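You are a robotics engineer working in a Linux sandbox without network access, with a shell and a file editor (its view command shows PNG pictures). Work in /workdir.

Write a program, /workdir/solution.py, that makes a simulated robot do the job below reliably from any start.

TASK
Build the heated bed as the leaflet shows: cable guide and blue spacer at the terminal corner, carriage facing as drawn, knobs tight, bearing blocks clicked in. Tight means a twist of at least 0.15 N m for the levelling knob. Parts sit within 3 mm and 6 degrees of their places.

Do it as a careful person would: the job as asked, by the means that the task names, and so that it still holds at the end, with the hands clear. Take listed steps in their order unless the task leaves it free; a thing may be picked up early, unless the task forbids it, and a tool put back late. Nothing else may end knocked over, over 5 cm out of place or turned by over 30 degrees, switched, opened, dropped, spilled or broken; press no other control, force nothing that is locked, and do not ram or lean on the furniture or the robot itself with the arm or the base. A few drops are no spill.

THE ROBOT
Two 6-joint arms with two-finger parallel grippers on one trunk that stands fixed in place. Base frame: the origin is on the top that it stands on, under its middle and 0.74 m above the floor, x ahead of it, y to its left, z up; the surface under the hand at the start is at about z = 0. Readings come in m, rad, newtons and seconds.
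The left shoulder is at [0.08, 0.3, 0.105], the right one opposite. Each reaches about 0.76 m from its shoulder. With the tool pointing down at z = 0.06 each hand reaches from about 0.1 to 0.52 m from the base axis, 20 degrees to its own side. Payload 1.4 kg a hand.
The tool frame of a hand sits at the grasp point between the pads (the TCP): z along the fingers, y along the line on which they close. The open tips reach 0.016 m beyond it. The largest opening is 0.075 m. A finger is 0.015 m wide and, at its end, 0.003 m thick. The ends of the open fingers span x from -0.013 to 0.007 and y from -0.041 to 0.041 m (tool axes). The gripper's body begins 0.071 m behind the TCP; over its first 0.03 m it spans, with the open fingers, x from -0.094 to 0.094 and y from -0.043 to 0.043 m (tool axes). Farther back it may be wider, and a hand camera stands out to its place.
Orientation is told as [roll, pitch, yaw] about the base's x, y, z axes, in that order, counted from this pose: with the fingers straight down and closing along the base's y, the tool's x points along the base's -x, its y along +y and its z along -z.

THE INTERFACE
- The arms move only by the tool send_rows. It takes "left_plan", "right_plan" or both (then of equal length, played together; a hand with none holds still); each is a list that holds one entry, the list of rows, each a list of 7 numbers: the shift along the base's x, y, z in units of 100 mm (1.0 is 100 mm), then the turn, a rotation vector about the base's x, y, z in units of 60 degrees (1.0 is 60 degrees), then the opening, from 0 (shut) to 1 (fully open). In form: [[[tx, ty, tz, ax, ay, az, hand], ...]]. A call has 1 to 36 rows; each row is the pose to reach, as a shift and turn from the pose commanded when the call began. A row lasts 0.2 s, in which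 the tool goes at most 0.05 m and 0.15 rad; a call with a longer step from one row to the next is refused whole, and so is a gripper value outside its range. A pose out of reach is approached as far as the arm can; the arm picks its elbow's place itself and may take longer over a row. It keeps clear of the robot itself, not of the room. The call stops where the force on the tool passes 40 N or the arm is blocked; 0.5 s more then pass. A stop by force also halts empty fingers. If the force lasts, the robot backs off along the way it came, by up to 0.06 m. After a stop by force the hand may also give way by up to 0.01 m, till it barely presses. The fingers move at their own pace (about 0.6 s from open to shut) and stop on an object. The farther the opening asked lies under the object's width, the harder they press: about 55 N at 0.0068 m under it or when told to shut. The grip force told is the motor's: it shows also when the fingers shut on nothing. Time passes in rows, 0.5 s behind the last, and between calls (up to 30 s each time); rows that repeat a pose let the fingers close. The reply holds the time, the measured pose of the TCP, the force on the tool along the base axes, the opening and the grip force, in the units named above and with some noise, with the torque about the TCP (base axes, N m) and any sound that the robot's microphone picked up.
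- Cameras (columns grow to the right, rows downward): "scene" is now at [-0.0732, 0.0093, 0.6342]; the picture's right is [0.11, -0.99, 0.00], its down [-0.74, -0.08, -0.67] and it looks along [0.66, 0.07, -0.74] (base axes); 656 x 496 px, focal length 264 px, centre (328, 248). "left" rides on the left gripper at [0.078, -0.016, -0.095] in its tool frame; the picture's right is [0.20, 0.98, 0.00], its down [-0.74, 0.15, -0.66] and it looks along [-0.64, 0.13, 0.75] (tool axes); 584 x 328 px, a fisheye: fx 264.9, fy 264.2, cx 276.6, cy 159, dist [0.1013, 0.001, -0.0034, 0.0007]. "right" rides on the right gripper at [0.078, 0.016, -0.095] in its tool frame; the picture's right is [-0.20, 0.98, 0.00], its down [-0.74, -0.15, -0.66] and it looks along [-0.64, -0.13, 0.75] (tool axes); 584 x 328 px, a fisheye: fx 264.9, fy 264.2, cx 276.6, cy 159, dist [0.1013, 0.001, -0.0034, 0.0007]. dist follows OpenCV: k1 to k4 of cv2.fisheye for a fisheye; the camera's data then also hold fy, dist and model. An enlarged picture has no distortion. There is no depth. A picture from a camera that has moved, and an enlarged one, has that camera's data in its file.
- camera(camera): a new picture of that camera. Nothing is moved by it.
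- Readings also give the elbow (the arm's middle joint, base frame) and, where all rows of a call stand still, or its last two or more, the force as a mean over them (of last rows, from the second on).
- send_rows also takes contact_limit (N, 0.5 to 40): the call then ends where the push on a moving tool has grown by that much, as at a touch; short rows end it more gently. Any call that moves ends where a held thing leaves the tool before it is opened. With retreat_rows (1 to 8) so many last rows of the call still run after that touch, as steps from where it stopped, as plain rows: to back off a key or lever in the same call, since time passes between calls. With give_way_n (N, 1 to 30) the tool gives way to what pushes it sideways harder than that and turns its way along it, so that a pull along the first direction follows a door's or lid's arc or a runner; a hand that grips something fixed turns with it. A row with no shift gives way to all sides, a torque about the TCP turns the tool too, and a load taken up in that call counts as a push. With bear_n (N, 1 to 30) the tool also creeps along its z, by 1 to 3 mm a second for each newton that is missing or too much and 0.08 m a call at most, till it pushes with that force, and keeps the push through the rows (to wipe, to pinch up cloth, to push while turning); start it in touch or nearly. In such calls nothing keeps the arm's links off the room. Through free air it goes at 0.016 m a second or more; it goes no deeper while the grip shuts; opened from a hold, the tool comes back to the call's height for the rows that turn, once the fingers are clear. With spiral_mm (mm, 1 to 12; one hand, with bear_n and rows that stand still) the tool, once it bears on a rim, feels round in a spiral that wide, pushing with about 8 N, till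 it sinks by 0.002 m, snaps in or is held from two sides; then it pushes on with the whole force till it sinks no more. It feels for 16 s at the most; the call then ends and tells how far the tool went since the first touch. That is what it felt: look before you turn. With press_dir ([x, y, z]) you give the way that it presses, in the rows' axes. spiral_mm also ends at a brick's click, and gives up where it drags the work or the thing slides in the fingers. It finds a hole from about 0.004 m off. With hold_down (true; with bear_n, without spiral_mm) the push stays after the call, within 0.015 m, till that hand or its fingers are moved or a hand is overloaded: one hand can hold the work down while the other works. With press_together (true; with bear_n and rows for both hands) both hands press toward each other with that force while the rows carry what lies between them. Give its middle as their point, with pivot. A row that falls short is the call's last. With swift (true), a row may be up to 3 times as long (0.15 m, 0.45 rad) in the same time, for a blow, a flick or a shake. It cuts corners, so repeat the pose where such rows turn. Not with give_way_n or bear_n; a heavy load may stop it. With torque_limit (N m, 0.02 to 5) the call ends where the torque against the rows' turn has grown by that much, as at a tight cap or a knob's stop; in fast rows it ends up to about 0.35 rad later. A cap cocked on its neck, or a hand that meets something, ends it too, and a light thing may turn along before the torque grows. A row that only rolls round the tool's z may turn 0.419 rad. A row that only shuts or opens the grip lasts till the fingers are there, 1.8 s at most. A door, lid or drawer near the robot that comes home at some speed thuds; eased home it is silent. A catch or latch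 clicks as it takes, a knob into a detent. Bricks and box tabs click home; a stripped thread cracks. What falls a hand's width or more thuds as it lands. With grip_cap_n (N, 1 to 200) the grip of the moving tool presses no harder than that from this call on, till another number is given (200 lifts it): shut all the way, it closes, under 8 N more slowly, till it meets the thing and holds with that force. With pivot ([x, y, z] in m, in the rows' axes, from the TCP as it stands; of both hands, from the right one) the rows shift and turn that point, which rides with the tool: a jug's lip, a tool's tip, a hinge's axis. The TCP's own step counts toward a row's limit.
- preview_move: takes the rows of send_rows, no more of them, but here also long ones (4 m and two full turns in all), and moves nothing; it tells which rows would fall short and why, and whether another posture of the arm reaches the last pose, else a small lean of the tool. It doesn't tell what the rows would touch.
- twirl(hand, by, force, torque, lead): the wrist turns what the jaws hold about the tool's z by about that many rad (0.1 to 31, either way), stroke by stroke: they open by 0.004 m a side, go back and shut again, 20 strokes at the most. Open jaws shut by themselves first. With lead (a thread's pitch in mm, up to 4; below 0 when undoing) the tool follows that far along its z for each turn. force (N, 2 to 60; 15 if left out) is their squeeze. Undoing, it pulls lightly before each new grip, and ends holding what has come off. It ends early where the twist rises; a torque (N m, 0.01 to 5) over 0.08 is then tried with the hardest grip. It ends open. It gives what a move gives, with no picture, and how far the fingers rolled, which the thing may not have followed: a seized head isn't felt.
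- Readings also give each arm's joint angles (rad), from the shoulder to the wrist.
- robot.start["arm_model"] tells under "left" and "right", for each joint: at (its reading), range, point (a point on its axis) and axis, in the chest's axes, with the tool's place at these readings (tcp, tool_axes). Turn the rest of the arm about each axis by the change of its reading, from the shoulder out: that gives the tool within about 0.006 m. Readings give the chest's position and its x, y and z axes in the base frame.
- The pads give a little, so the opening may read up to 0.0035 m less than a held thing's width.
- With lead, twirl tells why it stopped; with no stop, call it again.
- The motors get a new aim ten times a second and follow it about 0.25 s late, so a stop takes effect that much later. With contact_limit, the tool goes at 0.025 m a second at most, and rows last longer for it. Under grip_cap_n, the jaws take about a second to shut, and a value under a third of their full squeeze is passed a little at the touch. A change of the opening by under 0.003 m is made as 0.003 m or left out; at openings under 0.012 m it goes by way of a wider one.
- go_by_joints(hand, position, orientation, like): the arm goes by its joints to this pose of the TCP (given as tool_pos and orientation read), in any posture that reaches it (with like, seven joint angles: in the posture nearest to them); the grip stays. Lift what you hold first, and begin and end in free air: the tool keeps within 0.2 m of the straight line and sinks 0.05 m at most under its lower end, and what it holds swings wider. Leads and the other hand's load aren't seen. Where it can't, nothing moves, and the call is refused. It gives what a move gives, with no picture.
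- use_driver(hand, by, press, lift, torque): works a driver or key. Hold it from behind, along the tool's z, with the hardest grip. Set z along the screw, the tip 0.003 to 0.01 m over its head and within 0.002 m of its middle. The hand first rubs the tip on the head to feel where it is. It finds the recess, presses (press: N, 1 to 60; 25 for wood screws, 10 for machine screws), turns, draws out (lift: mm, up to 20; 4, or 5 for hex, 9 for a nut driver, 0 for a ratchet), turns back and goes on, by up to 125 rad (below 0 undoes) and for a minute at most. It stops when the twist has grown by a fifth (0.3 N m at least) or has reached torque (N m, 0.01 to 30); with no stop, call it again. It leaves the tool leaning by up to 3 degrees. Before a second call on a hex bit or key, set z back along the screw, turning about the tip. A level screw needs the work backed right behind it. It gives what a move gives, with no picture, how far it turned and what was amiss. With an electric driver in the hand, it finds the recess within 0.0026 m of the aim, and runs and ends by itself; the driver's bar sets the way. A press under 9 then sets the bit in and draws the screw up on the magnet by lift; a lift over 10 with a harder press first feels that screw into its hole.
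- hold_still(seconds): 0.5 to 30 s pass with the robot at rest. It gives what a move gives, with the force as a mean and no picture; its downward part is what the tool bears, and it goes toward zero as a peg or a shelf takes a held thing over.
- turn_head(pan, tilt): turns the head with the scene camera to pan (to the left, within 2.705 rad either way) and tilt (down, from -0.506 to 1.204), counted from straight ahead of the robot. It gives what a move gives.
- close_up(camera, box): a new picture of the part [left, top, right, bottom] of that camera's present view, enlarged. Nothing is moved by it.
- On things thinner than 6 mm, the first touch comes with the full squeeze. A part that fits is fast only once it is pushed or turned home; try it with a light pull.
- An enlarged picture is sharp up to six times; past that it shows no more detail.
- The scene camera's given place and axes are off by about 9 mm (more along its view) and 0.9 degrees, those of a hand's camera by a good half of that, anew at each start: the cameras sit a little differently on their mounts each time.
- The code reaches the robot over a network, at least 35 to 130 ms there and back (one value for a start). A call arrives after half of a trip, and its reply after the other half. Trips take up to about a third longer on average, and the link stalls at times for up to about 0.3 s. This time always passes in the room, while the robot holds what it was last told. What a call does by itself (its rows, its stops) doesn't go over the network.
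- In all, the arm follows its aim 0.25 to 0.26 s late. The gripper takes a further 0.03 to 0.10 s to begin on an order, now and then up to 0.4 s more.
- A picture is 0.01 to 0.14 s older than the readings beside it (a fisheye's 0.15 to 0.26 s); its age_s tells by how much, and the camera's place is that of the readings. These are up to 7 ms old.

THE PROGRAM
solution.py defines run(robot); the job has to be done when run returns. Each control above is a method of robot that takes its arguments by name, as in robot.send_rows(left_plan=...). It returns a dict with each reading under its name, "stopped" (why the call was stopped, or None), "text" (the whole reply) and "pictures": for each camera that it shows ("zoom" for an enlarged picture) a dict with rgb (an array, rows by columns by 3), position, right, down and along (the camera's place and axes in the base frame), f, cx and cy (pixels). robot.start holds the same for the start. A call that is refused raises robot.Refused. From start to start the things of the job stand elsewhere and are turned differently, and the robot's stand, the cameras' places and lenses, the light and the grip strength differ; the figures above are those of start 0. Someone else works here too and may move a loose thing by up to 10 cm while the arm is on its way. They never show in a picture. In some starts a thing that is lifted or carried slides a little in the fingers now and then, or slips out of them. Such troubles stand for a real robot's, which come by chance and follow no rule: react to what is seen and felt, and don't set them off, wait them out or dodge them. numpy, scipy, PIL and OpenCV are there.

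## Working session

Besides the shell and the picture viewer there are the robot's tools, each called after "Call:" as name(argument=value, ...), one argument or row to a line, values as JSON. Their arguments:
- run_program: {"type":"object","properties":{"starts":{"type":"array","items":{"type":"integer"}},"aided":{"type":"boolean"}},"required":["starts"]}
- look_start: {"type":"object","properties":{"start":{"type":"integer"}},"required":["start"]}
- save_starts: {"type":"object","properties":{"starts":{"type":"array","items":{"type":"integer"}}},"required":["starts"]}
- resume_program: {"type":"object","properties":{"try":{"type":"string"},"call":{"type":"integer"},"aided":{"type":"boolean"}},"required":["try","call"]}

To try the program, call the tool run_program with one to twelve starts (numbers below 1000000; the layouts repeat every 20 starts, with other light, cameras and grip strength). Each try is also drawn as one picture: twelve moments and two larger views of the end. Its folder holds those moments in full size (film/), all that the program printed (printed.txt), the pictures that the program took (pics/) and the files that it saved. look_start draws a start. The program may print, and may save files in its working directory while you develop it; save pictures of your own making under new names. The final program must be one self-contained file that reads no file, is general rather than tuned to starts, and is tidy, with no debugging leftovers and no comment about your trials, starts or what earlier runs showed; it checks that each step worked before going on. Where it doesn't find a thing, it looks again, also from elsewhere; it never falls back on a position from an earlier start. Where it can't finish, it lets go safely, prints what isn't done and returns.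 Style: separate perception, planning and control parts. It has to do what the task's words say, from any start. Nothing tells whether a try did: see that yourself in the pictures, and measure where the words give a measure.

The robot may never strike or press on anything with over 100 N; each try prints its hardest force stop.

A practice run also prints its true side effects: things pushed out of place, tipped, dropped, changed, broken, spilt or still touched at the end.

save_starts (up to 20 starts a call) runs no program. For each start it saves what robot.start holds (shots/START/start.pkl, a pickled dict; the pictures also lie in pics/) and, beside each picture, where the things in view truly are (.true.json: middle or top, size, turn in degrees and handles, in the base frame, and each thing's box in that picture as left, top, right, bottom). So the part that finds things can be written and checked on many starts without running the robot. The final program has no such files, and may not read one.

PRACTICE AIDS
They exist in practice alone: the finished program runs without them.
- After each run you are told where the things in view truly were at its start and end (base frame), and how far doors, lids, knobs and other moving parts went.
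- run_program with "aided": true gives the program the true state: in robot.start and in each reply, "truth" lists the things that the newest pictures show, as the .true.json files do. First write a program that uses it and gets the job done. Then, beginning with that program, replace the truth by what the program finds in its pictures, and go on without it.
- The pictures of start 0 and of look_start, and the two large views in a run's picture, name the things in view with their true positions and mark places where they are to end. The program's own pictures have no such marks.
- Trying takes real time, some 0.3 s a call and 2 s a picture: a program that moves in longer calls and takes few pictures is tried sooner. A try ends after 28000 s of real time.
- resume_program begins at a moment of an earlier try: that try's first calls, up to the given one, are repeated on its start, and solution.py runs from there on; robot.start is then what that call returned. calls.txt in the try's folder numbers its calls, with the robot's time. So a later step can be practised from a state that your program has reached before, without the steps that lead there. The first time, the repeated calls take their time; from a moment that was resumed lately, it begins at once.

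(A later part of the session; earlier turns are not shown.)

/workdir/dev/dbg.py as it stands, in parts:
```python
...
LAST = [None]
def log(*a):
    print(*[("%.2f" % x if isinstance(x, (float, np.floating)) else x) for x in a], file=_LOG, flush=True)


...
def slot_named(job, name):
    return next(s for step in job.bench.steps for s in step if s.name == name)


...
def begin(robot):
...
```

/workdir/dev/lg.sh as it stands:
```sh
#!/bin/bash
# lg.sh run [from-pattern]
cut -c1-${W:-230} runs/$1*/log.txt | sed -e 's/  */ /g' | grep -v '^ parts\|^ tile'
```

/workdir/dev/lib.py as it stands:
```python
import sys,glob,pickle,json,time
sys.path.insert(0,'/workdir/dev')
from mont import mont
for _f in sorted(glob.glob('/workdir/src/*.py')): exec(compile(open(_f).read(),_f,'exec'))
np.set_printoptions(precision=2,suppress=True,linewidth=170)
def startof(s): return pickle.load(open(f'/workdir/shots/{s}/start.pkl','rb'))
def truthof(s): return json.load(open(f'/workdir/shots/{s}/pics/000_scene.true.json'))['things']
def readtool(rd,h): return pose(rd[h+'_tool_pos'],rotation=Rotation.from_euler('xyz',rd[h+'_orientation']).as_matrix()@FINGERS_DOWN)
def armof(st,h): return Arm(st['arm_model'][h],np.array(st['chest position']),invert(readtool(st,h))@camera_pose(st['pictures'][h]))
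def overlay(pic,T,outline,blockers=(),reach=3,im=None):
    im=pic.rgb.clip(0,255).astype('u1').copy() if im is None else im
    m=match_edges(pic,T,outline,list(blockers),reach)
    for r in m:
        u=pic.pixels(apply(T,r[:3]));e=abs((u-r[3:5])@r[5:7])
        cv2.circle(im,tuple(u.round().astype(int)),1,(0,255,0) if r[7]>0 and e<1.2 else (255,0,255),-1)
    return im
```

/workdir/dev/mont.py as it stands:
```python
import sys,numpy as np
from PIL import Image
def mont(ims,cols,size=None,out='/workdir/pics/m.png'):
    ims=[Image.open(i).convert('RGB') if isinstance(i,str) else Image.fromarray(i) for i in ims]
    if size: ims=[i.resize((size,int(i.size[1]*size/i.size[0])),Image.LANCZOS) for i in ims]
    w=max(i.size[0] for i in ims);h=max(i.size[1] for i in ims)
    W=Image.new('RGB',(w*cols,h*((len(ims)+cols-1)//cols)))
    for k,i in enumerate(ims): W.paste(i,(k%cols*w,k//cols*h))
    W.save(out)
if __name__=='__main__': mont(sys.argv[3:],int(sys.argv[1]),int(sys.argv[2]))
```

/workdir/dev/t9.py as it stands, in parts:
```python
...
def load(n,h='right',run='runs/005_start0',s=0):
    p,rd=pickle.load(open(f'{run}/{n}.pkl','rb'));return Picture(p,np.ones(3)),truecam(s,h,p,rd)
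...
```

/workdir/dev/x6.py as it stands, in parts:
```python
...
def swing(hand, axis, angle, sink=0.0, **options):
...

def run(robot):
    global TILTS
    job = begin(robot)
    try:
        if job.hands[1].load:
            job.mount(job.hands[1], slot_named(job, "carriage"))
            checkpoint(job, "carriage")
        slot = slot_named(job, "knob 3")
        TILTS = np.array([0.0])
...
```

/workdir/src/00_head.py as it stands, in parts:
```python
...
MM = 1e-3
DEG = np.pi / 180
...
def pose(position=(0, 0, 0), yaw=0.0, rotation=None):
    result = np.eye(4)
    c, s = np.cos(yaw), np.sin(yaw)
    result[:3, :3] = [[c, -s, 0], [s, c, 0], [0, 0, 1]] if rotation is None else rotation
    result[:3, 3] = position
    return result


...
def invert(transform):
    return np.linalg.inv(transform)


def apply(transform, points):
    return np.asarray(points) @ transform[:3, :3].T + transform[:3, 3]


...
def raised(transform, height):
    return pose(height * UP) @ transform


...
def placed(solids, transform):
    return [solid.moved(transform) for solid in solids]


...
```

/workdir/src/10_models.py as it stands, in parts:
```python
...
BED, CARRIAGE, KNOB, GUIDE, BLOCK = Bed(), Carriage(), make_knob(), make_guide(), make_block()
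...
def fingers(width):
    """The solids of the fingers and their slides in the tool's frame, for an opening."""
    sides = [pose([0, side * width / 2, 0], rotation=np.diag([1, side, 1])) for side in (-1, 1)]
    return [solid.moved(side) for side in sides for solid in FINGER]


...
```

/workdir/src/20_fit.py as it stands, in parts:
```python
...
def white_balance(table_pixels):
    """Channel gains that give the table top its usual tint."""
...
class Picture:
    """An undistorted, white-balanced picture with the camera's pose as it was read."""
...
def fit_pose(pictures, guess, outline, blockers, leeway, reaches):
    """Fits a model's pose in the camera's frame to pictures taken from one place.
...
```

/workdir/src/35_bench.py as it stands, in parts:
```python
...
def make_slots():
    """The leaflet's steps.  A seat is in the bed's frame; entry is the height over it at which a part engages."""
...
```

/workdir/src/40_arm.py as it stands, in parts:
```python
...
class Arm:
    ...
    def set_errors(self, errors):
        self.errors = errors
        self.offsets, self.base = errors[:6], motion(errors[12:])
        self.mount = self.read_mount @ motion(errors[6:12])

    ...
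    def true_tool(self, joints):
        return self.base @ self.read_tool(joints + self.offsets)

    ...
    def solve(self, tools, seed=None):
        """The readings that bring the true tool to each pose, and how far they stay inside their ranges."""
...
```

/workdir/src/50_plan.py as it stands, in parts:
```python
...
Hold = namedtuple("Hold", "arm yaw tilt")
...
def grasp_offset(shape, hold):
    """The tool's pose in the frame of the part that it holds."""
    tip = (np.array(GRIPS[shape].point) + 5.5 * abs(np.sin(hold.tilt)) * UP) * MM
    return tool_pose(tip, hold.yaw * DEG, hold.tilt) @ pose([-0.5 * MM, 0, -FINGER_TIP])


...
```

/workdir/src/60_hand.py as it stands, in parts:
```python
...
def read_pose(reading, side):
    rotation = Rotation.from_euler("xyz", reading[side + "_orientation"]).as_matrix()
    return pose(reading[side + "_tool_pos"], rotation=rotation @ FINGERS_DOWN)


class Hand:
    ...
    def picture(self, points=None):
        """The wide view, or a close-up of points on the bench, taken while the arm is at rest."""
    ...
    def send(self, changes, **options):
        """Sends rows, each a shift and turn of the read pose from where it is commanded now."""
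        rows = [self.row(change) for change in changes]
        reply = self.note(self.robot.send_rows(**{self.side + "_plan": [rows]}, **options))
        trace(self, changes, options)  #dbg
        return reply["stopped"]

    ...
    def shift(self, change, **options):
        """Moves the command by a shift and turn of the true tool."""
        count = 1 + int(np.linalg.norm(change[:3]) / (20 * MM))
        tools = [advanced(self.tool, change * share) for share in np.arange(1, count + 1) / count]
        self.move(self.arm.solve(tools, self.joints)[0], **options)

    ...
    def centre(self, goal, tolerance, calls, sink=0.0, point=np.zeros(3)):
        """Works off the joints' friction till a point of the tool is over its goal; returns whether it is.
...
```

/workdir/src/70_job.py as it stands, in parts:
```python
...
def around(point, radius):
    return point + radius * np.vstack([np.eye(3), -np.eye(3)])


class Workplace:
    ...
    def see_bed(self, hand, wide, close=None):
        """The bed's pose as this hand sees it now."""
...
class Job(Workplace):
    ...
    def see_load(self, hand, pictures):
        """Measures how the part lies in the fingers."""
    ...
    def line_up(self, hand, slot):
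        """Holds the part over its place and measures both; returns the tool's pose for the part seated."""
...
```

Call:
resume_program(
  try="019_start0",
  call=320,
  aided=true,
)

```text
start 0: the program ran to its end; ended at 507 s after 158 calls; force stops 0; side effects: hb bed is still touched; picture: runs/021_start0/film.png
truly, at the start (base frame, m): heated bed middle [0.337, 0.079, 0.017], turned -98.0 degrees; cable guide middle [0.261, -0.076, 0.009], turned -102.0 degrees; short spacer middle [0.184, -0.162, 0.007], turned -26.0 degrees; tall spacer middle [0.236, -0.205, 0.009], turned 34.0 degrees; tall spacer middle [0.212, -0.121, 0.009], turned -67.0 degrees; tall spacer middle [0.301, -0.198, 0.009], turned 10.0 degrees; bed carriage middle [0.301, 0.373, 0.014], turned 91.0 degrees; levelling knob middle [0.306, -0.289, 0.007], turned -72.0 degrees; levelling knob middle [0.456, -0.113, 0.007], turned -100.0 degrees; levelling knob middle [0.389, -0.098, 0.007], turned -151.0 degrees; levelling knob middle [0.384, -0.204, 0.007], turned 29.0 degrees; bearing block middle [0.496, -0.182, 0.013], turned 165.0 degrees; bearing block middle [0.563, -0.173, 0.013], turned 79.0 degrees; bearing block middle [0.61, -0.293, 0.013], turned 43.0 degrees; leaflet middle [0.619, 0.09, 0.133], turned -90.0 degrees
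truly, at the end (base frame, m): heated bed middle [0.334, 0.079, 0.017], turned -98.0 degrees; cable guide middle [0.439, 0.149, 0.013], turned -97.0 degrees; short spacer middle [0.43, 0.15, 0.015], turned -33.0 degrees; tall spacer middle [0.238, 0.007, 0.013], turned 88.0 degrees; tall spacer middle [0.262, 0.174, 0.013], turned -106.0 degrees; tall spacer middle [0.406, -0.018, 0.013], turned 47.0 degrees; bed carriage middle [0.334, 0.078, 0.036], turned -98.0 degrees; levelling knob middle [0.306, -0.289, 0.007], turned -72.0 degrees; levelling knob middle [0.456, -0.113, 0.007], turned -100.0 degrees; levelling knob middle [0.207, -0.005, 0.01], turned -31.0 degrees; bearing block middle [0.496, -0.182, 0.013], turned 165.0 degrees; bearing block middle [0.563, -0.173, 0.013], turned 79.0 degrees; bearing block middle [0.61, -0.293, 0.013], turned 43.0 degrees; leaflet middle [0.619, 0.09, 0.133], turned -90.0 degrees
```

```bash
cd /workdir && W=300 dev/lg.sh 021 | grep -v "^ \.[0-9]" | tail -90
```

```text
 fit carriage ['d001', 'd002'] [348.1 56.7 50.9 | -98.3 0.4] -> [347.7 56.5 51.0 | -98.4 0.6] 0.81 1043 [0.03 0.05 0.06]
 in tool [3.9 -0.0 25.2 | -90.0 172.6] -> [4.3 -0.2 25.1 | -89.9 173.1]
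 fit heated bed ['d003'] [345.0 58.5 0.0 | -98.1 0.0] -> [343.5 55.8 0.7 | -98.4 0.2] 1.00 261 [0.24 0.03 0.09]
 fit heated bed ['d004', 'd005'] [343.5 55.8 0.7 | -98.4 0.2] -> [343.4 55.7 0.6 | -98.4 0.1] 0.98 480 [0.07 0.02 0.05]
 centred False [ -0.14 -0.21 -13.16 -0.73 -0.13 -13.29 -0.64 0.46 -13.58 -0.06 0.37 -13.44]
 down [ 0.55 -0.16 -1.15 0.07 0.18 0.03]
 fit heated bed ['d006'] [343.4 55.7 0.0 | -98.4 0.0] -> [343.6 56.5 1.4 | -98.3 0.1] 0.98 335 [0.17 0.03 0.07]
 fit heated bed ['d007', 'd008'] [343.6 56.5 1.4 | -98.3 0.1] -> [343.5 56.5 1.3 | -98.3 0.1] 0.98 810 [0.07 0.02 0.05]
 fit carriage ['d009'] [343.6 56.5 23.3 | -98.3 0.1] -> [343.1 56.0 24.2 | -98.4 0.1] 0.79 709 [0.02 0.04 0.06]
 seat carriage [ 0.56 -0.39 0.86 0.14 0.02 -0.14]
CHECKPOINT carriage calls 349 time 318.90 real 123
leg knob 3 right 0 0.00 [378.5 -227.3 0.0 | 15.0 0.0] [247.2 -15.4 25.0 | 51.7 0.0] 0.73 0.44
 fit knob ['d011'] [385.4 -229.4 0.0 | 0.0 0.0] -> [386.1 -229.2 -3.5 | -1.2 1.0] 0.84 197 [0.05 0.02 0.08]
 fit knob ['d012'] [385.4 -229.4 0.0 | 10.0 0.0] -> [386.1 -229.2 -3.5 | -1.3 1.0] 0.84 197 [0.05 0.02 0.08]
 fit knob ['d013'] [385.4 -229.4 0.0 | 20.0 0.0] -> [386.1 -229.2 -3.5 | 28.8 1.0] 0.84 198 [0.05 0.03 0.08]
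 fit knob ['d014'] [386.1 -229.2 -3.5 | 28.8 0.0] -> [386.6 -226.7 -3.3 | 29.1 1.2] 0.85 237 [0.05 0.02 0.06]
start roll -1.96
CHECKPOINT held knob calls 364 time 335.60 real 135
 fit knob ['d015'] [245.3 -20.6 46.2 | 171.7 1.1] -> [245.1 -19.8 46.3 | 171.7 0.9] 0.93 197 [0.06 0.02 0.06]
 in tool [-1.4 -0.0 18.0 | 179.9 179.3] -> [-1.7 -0.8 17.9 | 179.9 179.3]
 fit heated bed ['d016'] [343.5 56.5 0.0 | -98.3 0.0] -> [343.0 60.8 -0.1 | -98.0 0.3] 1.00 233 [0.05 0.11 0.36]
 fit heated bed ['d017', 'd018'] [343.0 60.8 -0.1 | -98.0 0.3] -> [342.9 60.8 -0.7 | -97.9 0.2] 0.97 380 [0.04 0.05 0.2 ]
TOUCH False [0.86 0.18 8.12] [0.9 2. 5.6]
CHECKPOINT touch calls 381 time 351.20 real 149
KNOB [('hea', [0.337, 0.079, 0.017], -98.0, 0), ('lev', [0.243, 0.006, 0.041], 172.0, 0)] d019
TURN 0 0 [ 1.49 -1.32 8.34] [-1.5 -5.1 1. ] [0.09, -0.01, 0.08] -1.45
TURN 0 1 [ 1.45 -1.67 8.37] [-3.1 -5.7 1.3] [-0.05, 0.1, 0.06] -0.95
TURN 0 2 [-0.08 -1.75 8.43] [-3.3 -3.4 1.8] [0.03, -0.03, 0.08] -0.47
TURN 0 3 [-0.64 -1.72 8.22] [-1.5 -1.3 2.6] [-0.02, -0.01, 0.06] 0.01
TURN 0 4 [-0.49 -0.39 7.93] [2.1 2.6 6.7] [0.0, -0.04, 0.11] 0.48
TURN 0 5 [-0.12 1.19 7.63] [4.3 5.5 5.9] [-0.05, 0.01, 0.09] 0.97
KNOB [('hea', [0.337, 0.079, 0.017], -98.0, 0), ('lev', [0.239, 0.011, 0.041], -7.0, 1)] d020
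EASED [-0.46 1.39 7.73]
OPEN [-0.35 1.39 7.64]
BACK [ 0.36 -0.06 7.58]
KNOB [('hea', [0.337, 0.079, 0.017], -98.0, 0)] d021
SHUT [ 0.67 -0.02 7.8 ] [2.7 5.3 0.5]
TURN 1 0 [ 0.6 1.32 12.86] [-1. -0.7 -0.3] [-0.02, -0.03, 0.07] -1.44
TURN 1 1 [-1.37 1.64 12.66] [-2.8 -4.5 -1.3] [0.09, 0.01, 0.02] -0.94
TURN 1 2 [-1.18 2.65 12.57] [-2.6 -4.1 -0.9] [0.02, 0.0, 0.04] -0.46
TURN 1 3 [-1.19 1.4 12.18] [-3.4 -3.9 -1.7] [0.05, -0.04, 0.04] 0.01
TURN 1 4 [-1.51 0.84 6.97] [-0.5 -0.3 -0.9] [0.04, 0.01, -0.01] 0.48
TURN 1 5 [-1.98 -0.2 5.6 ] [2.7 3.4 0.4] [0.04, 0.04, 0.03] 0.97
KNOB [('hea', [0.337, 0.079, 0.017], -98.0, 0)] d022
OPEN [-1.51 -0.17 5.99]
BACK [-0.5 -0.59 5.15]
KNOB [('hea', [0.337, 0.079, 0.017], -98.0, 0)] d023
SHUT [-0. 2.63 5.43] [ 1.2 1.4 -0.7]
TURN 2 0 [-1.81 4.96 10.52] [-0.4 -0.3 0. ] [-0.02, 0.06, 0.06] -0.45
TURN 2 1 [-2.05 3.62 3.78] [ 3. 3.9 -0.3] [-0.03, 0.06, 0.09] 0.98
KNOB [('hea', [0.337, 0.079, 0.017], -98.0, 0)] d024
OPEN [ 0.59 11.01 5.8 ]
BACK [ 0.21 -0.1 4.41]
KNOB [('hea', [0.337, 0.079, 0.017], -98.0, 0)] d025
SHUT [0.26 1.45 5.95] [-0.6 1.4 0.1]
TURN 3 0 [-2.71 2.5 8.41] [-4. -6.3 -1.2] [0.09, -0.01, 0.04] -0.45
TURN 3 1 [-3.38 2.05 2.79] [1.6 2.1 0.7] [-0.01, 0.05, 0.04] 0.98
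KNOB [('hea', [0.337, 0.079, 0.017], -98.0, 0)] d026
OPEN [ 5.28 15.86 4.06]
BACK [-0.72 0.15 2.26]
KNOB [('hea', [0.336, 0.074, 0.017], -97.0, 0)] d027
SHUT [-2.5 -4.84 2.19] [1.3 2.4 0.2]
TURN 4 0 [ 2.33 -1.99 3.31] [-0.9 -4.5 0.6] [0.04, 0.03, 0.08] -0.47
TURN 4 1 [ 3.95 -7.65 2.79] [4.5 3.7 2. ] [-0.09, 0.09, 0.09] 0.96
KNOB [('hea', [0.335, 0.076, 0.017], -97.0, 0)] d028
OPEN [ 1.39 -4.5 2.99]
BACK [-0.07 -0.22 2.11]
KNOB [('hea', [0.335, 0.076, 0.017], -97.0, 0)] d029
SHUT [-1.88 -2.44 2.26] [ 0.1 1. -0.4]
TURN 5 0 [ 0.78 -1.65 3.24] [-3.4 -6. 0.1] [-0.06, 0.08, 0.07] -0.46
TURN 5 1 [ 0.88 -5.43 2.64] [3.7 3.9 2.3] [0.04, 0.0, 0.1] 0.97
KNOB [('hea', [0.335, 0.077, 0.017], -98.0, 0)] d030
OPEN [ 0.79 -1.86 2.42]
BACK [-0.61 -0.76 2.03]
KNOB [('hea', [0.335, 0.077, 0.017], -98.0, 0)] d031
SHUT [-0.69 -1.82 2.11] [ 0.8 1.2 -0.3]
TURN 6 0 [-0.04 -1.5 2.84] [-0.3 -1. -0.4] [-0.06, 0.1, 0.11] -0.47
TURN 6 1 [ 0.21 -4.33 2.11] [0.2 0.8 0.2] [0.03, 0.04, 0.1] 0.96
KNOB [('hea', [0.334, 0.078, 0.017], -98.0, 0)] d032
OPEN [ 0.9 -2.08 1.7 ]
BACK [0.03 0.47 0.88]
KNOB [('hea', [0.334, 0.078, 0.017], -98.0, 0)] d033
SHUT [-0.48 -0.71 1.61] [2. 3. 0.5]
TURN 7 0 [-0.79 -2.38 2.6 ] [ 0.3 -2. -0.3] [0.02, 0.03, 0.06] -0.46
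TURN 7 1 [-2.16 -3.54 1.63] [2. 1.4 0.6] [0.12, 0.0, 0.08] 0.97
KNOB [('hea', [0.334, 0.078, 0.017], -98.0, 0)] d034
OPEN [-1.25 -1.88 0.51]
BACK [0.07 1.49 2.38]
KNOB [('hea', [0.334, 0.078, 0.017], -98.0, 0)] d035
SHUT [-0.55 0.71 2.62] [ 0.6 -1.1 -0.1]
```

```bash
cd /workdir && python3 - <<'EOF'
s=open('/workdir/dev/x6.py').read()
head=s[:s.index('def run(robot)')]
open('/workdir/dev/xk.py','w').write(head)
EOF
cat > dev/x7.py <<'EOF'


def run(robot):
    job = begin(robot)
    try:
        slot = slot_named(job, "knob 3")
        hand = job.hands[0]
        goal = job.line_up(hand, slot)
        bed0 = job.bench.bed.copy()
        point = apply(hand.load.in_tool, np.zeros(3))
        axis = apply(goal, point)
        load0 = hand.load

        def look(note):
            hand.send([np.zeros(6)])
            wide = hand.picture()
            held = apply(hand.tool @ hand.load.in_tool, slot.shape.hull.corners)
            close = hand.picture(np.vstack([held, around(axis, 0.03)]))
            job.see_load(hand, [close])
            bed = job.see_bed(hand, wide, close)
            seen = apply(hand.tool @ hand.load.in_tool, np.zeros(3)) - apply(bed, slot.seat[:3, 3])
            read = apply(hand.tool, point) - axis
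            t = [x["centre"] for x in (LAST[0].get("truth") or []) if "knob" in x["name"] and x["centre"][2] > 0.02]
            log("CMP", note, "roll %.2f" % hand.joints[5], "read", read / MM, "seen", seen / MM, "diff", (seen - read) / MM, "true", (np.array(t) - [0.2409, 0.0067, 0.0315]) / MM if t else "", "F", hand.force, "in", hand.load.in_tool[:3, 3] / MM)

        g = raised(goal, slot.entry + 8 * MM)
        hand.centre(g, 0.5 * MM, 5, 0.5 * MM, point)
        look("centred")
        for d in ((5, 0), (-5, 0), (-5, 0), (5, 0), (0, 5), (0, -5), (0, -5), (0, 5)):
            hand.shift(np.r_[np.array(d) * MM, 0, 0, 0, 0])
            look(str(d))
        for a in [-35] * 6 + [35] * 6:
            swing(hand, apply(hand.tool, point), a * DEG)
            look("turn %d" % a)
    except Exception:
        log(traceback.format_exc())
        print("failed")
EOF
python3 dev/build.py dev/xk.py dev/x7.py runs/021_start0/ck_held_knob.pkl
```

```text
resume at call 364 of runs/021_start0
1910 lines
```

Call:
resume_program(
  try="021_start0",
  call=364,
  aided=true,
)

```text
start 0: the program ran to its end; ended at 398 s after 114 calls; force stops 0; side effects: hb wheel3 is still touched; picture: runs/022_start0/film.png
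truly, at the start (base frame, m): heated bed middle [0.337, 0.079, 0.017], turned -98.0 degrees; cable guide middle [0.261, -0.076, 0.009], turned -102.0 degrees; short spacer middle [0.184, -0.162, 0.007], turned -26.0 degrees; tall spacer middle [0.236, -0.205, 0.009], turned 34.0 degrees; tall spacer middle [0.212, -0.121, 0.009], turned -67.0 degrees; tall spacer middle [0.301, -0.198, 0.009], turned 10.0 degrees; bed carriage middle [0.301, 0.373, 0.014], turned 91.0 degrees; levelling knob middle [0.306, -0.289, 0.007], turned -72.0 degrees; levelling knob middle [0.456, -0.113, 0.007], turned -100.0 degrees; levelling knob middle [0.389, -0.098, 0.007], turned -151.0 degrees; levelling knob middle [0.384, -0.204, 0.007], turned 29.0 degrees; bearing block middle [0.496, -0.182, 0.013], turned 165.0 degrees; bearing block middle [0.563, -0.173, 0.013], turned 79.0 degrees; bearing block middle [0.61, -0.293, 0.013], turned 43.0 degrees; leaflet middle [0.619, 0.09, 0.133], turned -90.0 degrees
truly, at the end (base frame, m): heated bed middle [0.337, 0.079, 0.017], turned -98.0 degrees; tall spacer middle [0.242, 0.007, 0.013], turned 88.0 degrees; tall spacer middle [0.265, 0.175, 0.013], turned -106.0 degrees; bed carriage middle [0.337, 0.079, 0.036], turned -98.0 degrees; levelling knob middle [0.306, -0.289, 0.007], turned -72.0 degrees; levelling knob middle [0.389, -0.098, 0.007], turned -151.0 degrees; levelling knob middle [0.243, 0.006, 0.05], turned 172.0 degrees; bearing block middle [0.61, -0.293, 0.013], turned 43.0 degrees; leaflet middle [0.619, 0.09, 0.133], turned -90.0 degrees
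```

```bash
cd /workdir && W=300 dev/lg.sh 022 | grep "CMP\|Error\|Trouble" | tail -90
```

```text
CMP centred roll -1.96 read [ 1.55 1.23 22.73] seen [ 1.04 1.22 22.56] diff [-0.51 -0.01 -0.17] true [[ 2.1 1.3 24.5]] F [-1.3 -1.8 0.2] in [-1.77 -0.87 18. ]
CMP (5, 0) roll -1.96 read [ 3.66 1.16 22.84] seen [ 2.05 2.1 22.77] diff [-1.62 0.94 -0.08] true [[ 3.1 2.3 24.5]] F [-2.4 -3.9 -0.7] in [-1.74 -0.84 17.95]
CMP (-5, 0) roll -1.96 read [ 2.22 1.68 23.09] seen [ 1.95 2.11 22.68] diff [-0.27 0.43 -0.41] true [[ 3.1 2.3 24.5]] F [ 0.6 -1.1 0.9] in [-1.81 -0.84 18.06]
CMP (-5, 0) roll -1.96 read [-1.36 3.22 23.12] seen [-1.3 3.61 22.9 ] diff [ 0.06 0.39 -0.22] true [[ 0.1 3.3 24.5]] F [1.9 1.3 0.3] in [-1.57 -0.82 17.75]
CMP (5, 0) roll -1.96 read [ 0.14 2.42 23.13] seen [-1.31 3.63 22.87] diff [-1.45 1.21 -0.26] true [[ 0.1 3.3 24.5]] F [-0.6 -0.7 -0.7] in [-1.59 -0.78 17.73]
CMP (0, 5) roll -1.95 read [-0.1 5.19 22.57] seen [-0.1 5.55 22.3 ] diff [ 0.01 0.36 -0.27] true [[ 1.1 5.3 23.5]] F [-0.9 -4.2 -0.8] in [-1.65 -0.86 17.9 ]
CMP (0, -5) roll -1.95 read [ 0.95 4.52 22.51] seen [-0.13 5.36 22.25] diff [-1.09 0.84 -0.26] true [[ 1.1 5.3 23.5]] F [0.9 2.7 0.3] in [-1.6 -0.83 17.84]
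CMP (0, -5) roll -1.95 read [-1.37 -2.57 16.49] seen [-3.26 -1.75 16.17] diff [-1.89 0.82 -0.32] true [[-1.9 -1.7 17.5]] F [1.4 3.5 0.7] in [-1.64 -0.77 17.77]
CMP (0, 5) roll -1.95 read [-2. -1.93 16.76] seen [-3.13 -1.57 16.36] diff [-1.13 0.36 -0.41] true [[-1.9 -1.7 17.5]] F [ 0. -2. -1.6] in [-1.67 -0.79 17.86]
CMP turn -35 roll -1.35 read [ 0.67 2.53 23. ] seen [-1.22 4.21 22.38] diff [-1.89 1.68 -0.63] true [[ 0.1 3.3 23.5]] F [-1.4 -3.9 -0.7] in [-1.61 -0.75 17.78]
CMP turn -35 roll -0.78 read [ 0.29 1.65 23.12] seen [-1.65 3.65 22.39] diff [-1.94 2. -0.73] true [[-0.9 3.3 23.5]] F [-3. -3.9 -1.4] in [-1.63 -0.75 17.69]
CMP turn -35 roll -0.22 read [ 0.33 1.36 22.77] seen [-2. 4.21 22.18] diff [-2.33 2.86 -0.59] true [[-1.9 3.3 23.5]] F [-3.4 -2.2 -0.8] in [-1.49 -0.81 17.54]
CMP turn -35 roll 0.33 read [ 0.13 0.28 18.87] seen [-1.82 3.14 19. ] diff [-1.95 2.86 0.13] true [[-1.9 3.3 19.5]] F [1.8 4.3 0.2] in [-1.46 -0.72 17.55]
CMP turn -35 roll 0.89 read [-0.78 1.99 17.64] seen [-2.24 5.36 17.56] diff [-1.45 3.38 -0.08] true [[-1.9 5.3 18.5]] F [2.5 3.6 1.4] in [-1.58 -0.59 17.6 ]
CMP turn -35 roll 1.48 read [-1.42 2.11 18.16] seen [-2.22 5.23 18.27] diff [-0.81 3.12 0.1 ] true [[-1.9 6.3 19.5]] F [ 1.6 2.1 -0.8] in [-1.6 -0.67 17.7 ]
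CMP turn 35 roll 0.90 read [ 2.72 1.96 23.73] seen [ 3.58 4.88 23.7 ] diff [ 0.86 2.93 -0.03] true [[ 3.1 5.3 25.5]] F [-3.5 -3.2 -2. ] in [-1.6 -0.66 17.63]
CMP turn 35 roll 0.34 read [ 2.28 1.53 24.39] seen [ 2.11 4.13 24.41] diff [-0.17 2.6 0.02] true [[ 2.1 4.3 24.5]] F [-3.2 -4.2 -2.1] in [-1.41 -0.64 17.51]
CMP turn 35 roll -0.21 read [ 2.8 0.63 23.3 ] seen [ 1.83 2.56 22.62] diff [-0.97 1.93 -0.68] true [[ 2.1 2.3 23.5]] F [-2.1 -3. -1.1] in [-1.43 -0.7 17.45]
CMP turn 35 roll -0.76 read [ 2.1 0.32 16.48] seen [ 1.2 0.64 15.79] diff [-0.9 0.33 -0.69] true [[ 2.1 0.3 16.5]] F [3.3 3.2 0. ] in [-1.27 -0.81 17.29]
CMP turn 35 roll -1.34 read [ 2.03 -1.67 17.47] seen [ 1.29 -1.61 16.53] diff [-0.74 0.06 -0.94] true [[ 2.1 -1.7 17.5]] F [ 1.7 1.6 -0.6] in [-1.56 -0.7 17.71]
CMP turn 35 roll -1.95 read [ 1.22 -0.56 17.73] seen [ 0.87 -0.47 17.54] diff [-0.35 0.09 -0.19] true [[ 2.1 -0.7 18.5]] F [2.5 2.6 0.8] in [-1.69 -0.82 17.88]
```

```bash
cd /workdir && cat > dev/t17.py <<'EOF'
from lib import *
from PIL import Image
run='runs/022_start0'
st=pickle.load(open('runs/021_start0/ck_start.pkl','rb')); ck=pickle.load(open('runs/021_start0/ck_held_knob.pkl','rb'))
arm=armof(st,'right'); arm.set_errors(ck['hands'][0]['errors'])
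gains=white_balance(st['pictures']['right']['rgb'][:120,150:420])
fs=sorted(glob.glob(run+'/pics/*_zoom.png'))[-44:]
def load(f):
    d=json.load(open(f[:-3]+'json')); d['rgb']=np.array(Image.open(f))[...,:3]; return Picture(d,gains)
bed=ck['bed']; slots=[s for step in make_slots()[:4] for s in step]
mounted=[so for s in slots for so in placed(s.shape.rough,s.seat)]
in_tool=ck['hands'][0]['load'][2][1]
j=ck['hands'][0]['joints']; prev=None; rows=[]
for a,b in zip(fs[::2],fs[1::2]):
    w,c=load(a),load(b)
    rt=c.read_pose@invert(arm.read_mount)
    e=arm.errors.copy(); arm.set_errors(np.zeros(18)); j=arm.solve(rt,j if prev is not None else None)[0][0]; arm.set_errors(e)
    cam=arm.true_tool(j)@arm.mount; tc=invert(cam)
    bl=placed(fingers(0.0386),invert(arm.mount))+placed(placed(KNOB.solids,in_tool),invert(arm.mount))+placed(mounted,tc@bed)
    f=fit_pose([w],tc@bed,BED.outline,bl,np.array([8e-3,8e-3,3e-3,.02,.02,.05]),(24,14,8,5,3,3))
    f=fit_pose([w,c],f.pose,BED.outline,bl,np.array([2e-3,2e-3,2e-3,.01,.01,.02]),(5,3,2))
    true=bed@invert(f.pose)@invert(arm.mount)
    jt=arm.solve(true,j)[0][0]
    print(a[-12:-9],'move',(j-(prev if prev is not None else j))/DEG,' off',(jt-j)/DEG); prev=j
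EOF
cd dev && python3 - <<'EOF'
import os; os.chdir('/workdir'); import sys; sys.path.insert(0,'dev')
exec(open('dev/t17.py').read())
EOF
```

```text
452 move [0. 0. 0. 0. 0. 0.]  off [-0.34 -0.64  0.72 -0.08 -0.5  -0.15]
454 move [-0.18 -0.08  1.44 -0.05  0.02 -0.08]  off [ 0.37 -0.9  -0.19  0.82  1.37  0.28]
458 move [0. 0. 0. 0. 0. 0.]  off [-0.03 -0.95  1.23 -0.53 -0.19  0.1 ]
463 move [ 0.14  0.02 -0.1   0.06 -0.    0.06]  off [-0.32 -0.72  0.86 -0.14 -0.39 -0.21]
465 move [ 0.14  5.04 -8.39  1.91 -0.1  34.67]  off [ 0.09 -0.91  1.34 -0.75 -0.04  0.11]
469 move [ 0.  0.  0. -0.  0.  0.]  off [ 0.13 -0.83  1.21 -0.66  0.01  0.24]
473 move [-2.06  4.73 -6.98  2.16 -0.36 32.78]  off [ 0.15 -0.95  1.47 -0.86  0.08  0.16]
475 move [-3.3   2.67 -3.93  1.18 -0.16 31.75]  off [-0.44 -0.83  0.27  0.61 -1.12 -0.82]
479 move [-0. -0.  0. -0.  0.  0.]  off [ 0.37 -0.36  0.65 -0.28  0.34  0.5 ]
483 move [-3.71  0.27  0.74 -0.17 -0.18 31.34]  off [ 0.19  0.03 -0.11  0.51  0.08  0.18]
485 move [-2.67 -3.83  6.12 -2.75  0.04 32.09]  off [ 0.29 -0.2   0.15  0.18  0.31  0.3 ]
489 move [-1.25 -5.48  7.83 -2.35  0.12 33.88]  off [ 0.07 -0.07 -0.2   0.45 -0.05  0.08]
493 move [0. 0. 0. 0. 0. 0.]  off [ 0.1  -0.19  0.12  0.09  0.15 -0.  ]
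498 move [  0.76   4.06  -7.25   1.71  -0.08 -32.8 ]  off [-0.14 -0.19  0.11  0.03  0.12  0.27]
500 move [  2.92   3.73  -5.87   2.36  -0.02 -32.2 ]  off [-0.2   0.02 -0.07  0.3  -0.1   0.19]
504 move [0. 0. 0. 0. 0. 0.]  off [-0.23  0.2  -0.29  0.4  -0.15  0.12]
508 move [  3.46   1.15  -1.55   1.01   0.08 -31.65]  off [-0.12 -0.78  1.13 -0.58 -0.06  0.25]
510 move [  3.33  -0.67   2.76  -0.2    0.14 -31.6 ]  off [-0.04 -0.71  1.26 -0.58  0.15  0.34]
514 move [ 0.01 -0.01  0.02 -0.01 -0.    0.01]  off [-0.09 -0.75  1.3  -0.66  0.07  0.33]
518 move [  1.9   -5.24   7.48  -1.97   0.21 -33.21]  off [-0.14 -0.8   1.32 -0.63  0.06  0.22]
520 move [  0.19  -5.63   7.76  -2.21   0.45 -34.98]  off [-0.2   0.07 -0.21  0.26 -0.27 -0.  ]
524 move [0. 0. 0. 0. 0. 0.]  off [-0.32 -0.81  1.   -0.33 -0.2   0.04]
```

```bash
cd /workdir && cat > dev/t18.py <<'EOF'
import sys; sys.path.insert(0,'/workdir/dev')
from lib import *
st=startof(0); arm=armof(st,'right')
print(arm.points, arm.axes, arm.tool, arm.limits/DEG)
for r in (0.25,0.33,0.42,0.47,0.52):
  for tilt in (0,8,12,15,18,22,28):
    ang=np.arange(-150,151,10)*DEG
    tools=np.array([pose(arm.foot+[r,0,0.03],a)@grasp_offset(KNOB,Hold(arm,0,tilt*DEG)) for a in ang])
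    j,room=arm.solve(tools)
    ok=room>0.07
    if not ok[15]: print(r,tilt,'-'); continue
    lo=hi=15
    while lo>0 and ok[lo-1]: lo-=1
    while hi<30 and ok[hi+1]: hi+=1
    print(r,tilt,'span',round(ang[lo]/DEG),round(ang[hi]/DEG),'ranges',np.ptp(j[lo:hi+1],axis=0)/DEG, ' +-60:',np.ptp(j[9:22],axis=0)[:3]/DEG if ok[9:22].all() else '')
EOF
python3 dev/t18.py
```

```text
[[ 0.06 -0.3   0.06]
 [ 0.08 -0.3   0.1 ]
 [ 0.2  -0.3   0.34]
 [ 0.45 -0.3   0.36]
 [ 0.49 -0.3   0.29]
 [ 0.45 -0.3   0.25]] [[ 0.    0.    1.  ]
 [-0.01  1.    0.  ]
 [-0.01  1.    0.  ]
 [-0.01  1.    0.  ]
 [-1.   -0.01  0.04]
 [-0.04  0.01 -1.  ]] [[-1.   -0.01 -0.04  0.4 ]
 [-0.01  1.    0.01 -0.3 ]
 [ 0.04  0.01 -1.    0.12]
 [ 0.    0.    0.    1.  ]] [[-148.  173.]
 [ -88.  118.]
 [   2.  175.]
 [ -88.   88.]
 [   2.  178.]
 [-118.  118.]]
0.25 0 span -120 120 ranges [ 20.53  13.8   13.95   0.53   0.   220.76]  +-60: [16.13  4.15  4.58]
0.25 8 span -110 110 ranges [  8.58   2.56   2.31  10.45  15.95 212.02]  +-60: [7.17 0.98 0.85]
0.25 12 span -110 110 ranges [  2.6    2.75   2.93  16.09  23.99 218.31]  +-60: [2.23 0.93 1.14]
0.25 15 span -110 110 ranges [  1.9    6.93   6.91  20.43  29.99 223.11]  +-60: [1.66 2.52 2.66]
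0.25 18 span -100 110 ranges [  6.39  11.28  10.93  24.87  35.94 217.76]  +-60: [5.69 4.25 4.23]
0.25 22 span -100 100 ranges [ 12.36  15.36  14.5   27.47  43.89 214.27]  +-60: [11.28  6.81  6.39]
0.25 28 span -100 100 ranges [ 21.32  24.13  21.92  36.11  55.99 224.82]  +-60: [20.02 11.25  9.81]
0.33 0 span -120 120 ranges [ 15.51  13.56  17.97   4.41   0.   225.7 ]  +-60: [12.5   4.31  6.06]
0.33 8 span -110 110 ranges [  6.51   2.44   2.97   9.81  15.97 214.08]  +-60: [5.48 0.94 1.1 ]
0.33 12 span -110 110 ranges [  1.97   2.63   3.66  16.99  23.99 218.92]  +-60: [1.69 0.9  1.39]
0.33 15 span -110 110 ranges [  1.44   6.52   8.64  22.51  29.99 222.67]  +-60: [1.25 2.33 3.25]
0.33 18 span -110 110 ranges [  4.84  10.5   13.64  28.15  35.96 226.54]  +-60: [4.29 3.82 5.12]
0.33 22 span -100 100 ranges [  9.35  13.96  17.88  31.71  43.84 211.25]  +-60: [8.44 5.91 7.64]
0.33 28 span -100 100 ranges [ 16.1   21.4   26.84  42.6   55.96 219.68]  +-60: [14.87  9.26 11.48]
0.42 0 span -110 110 ranges [ 12.15  15.29  25.4   10.11   0.   208.19]  +-60: [ 9.97  6.07 10.47]
0.42 8 span -110 110 ranges [  5.11   2.84   4.41   8.87  15.98 215.44]  +-60: [4.33 1.1  1.67]
0.42 12 span -110 110 ranges [  1.55   3.11   5.25  18.15  24.   219.33]  +-60: [1.33 1.07 1.95]
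0.42 15 span -110 110 ranges [  1.13   7.5   12.29  25.15  30.   222.38]  +-60: [0.98 2.61 4.44]
0.42 18 span -110 110 ranges [  3.81  11.89  19.24  32.22  35.98 225.55]  +-60: [3.35 4.12 6.81]
0.42 22 span -100 100 ranges [  7.35  15.29  24.53  36.65  43.9  209.2 ]  +-60: [6.58 6.09 9.84]
0.42 28 span -100 100 ranges [ 12.62  22.8   36.17  49.74  55.87 216.14]  +-60: [11.52  8.98 14.19]
0.47 0 -
0.47 8 span -110 110 ranges [  4.57   4.2    7.41   7.28  15.98 215.97]  +-60: [3.88 1.67 2.92]
0.47 12 span -100 100 ranges [  1.39   3.85   7.18  17.3   24.   199.04]  +-60: [1.19 1.52 2.93]
0.47 15 span -90 90 ranges [  1.01   7.38  13.43  21.18  30.   181.04]  +-60: [0.88 3.4  6.27]
0.47 18 span -90 90 ranges [  3.4   11.25  20.17  27.46  35.98 183.58]  +-60: [2.99 5.09 9.16]
0.47 22 span -90 90 ranges [  6.57  16.13  28.54  35.73  43.92 187.08]  +-60: [ 5.86  7.14 12.61]
0.47 28 span -90 90 ranges [ 11.26  23.1   40.37  48.24  55.82 192.71]  +-60: [10.24  9.95 17.23]
0.52 0 -
0.52 8 -
0.52 12 -
0.52 15 -
0.52 18 span -40 40 ranges [ 2.02  4.58  8.95  8.6  23.4  79.18]  +-60: 
0.52 22 span -60 60 ranges [  5.28  12.47  23.95  22.96  38.86 121.67]  +-60: [ 5.28 12.47 23.95]
0.52 28 span -70 70 ranges [  9.85  21.21  40.08  39.    53.91 146.07]  +-60: [ 9.22 13.62 25.49]
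```

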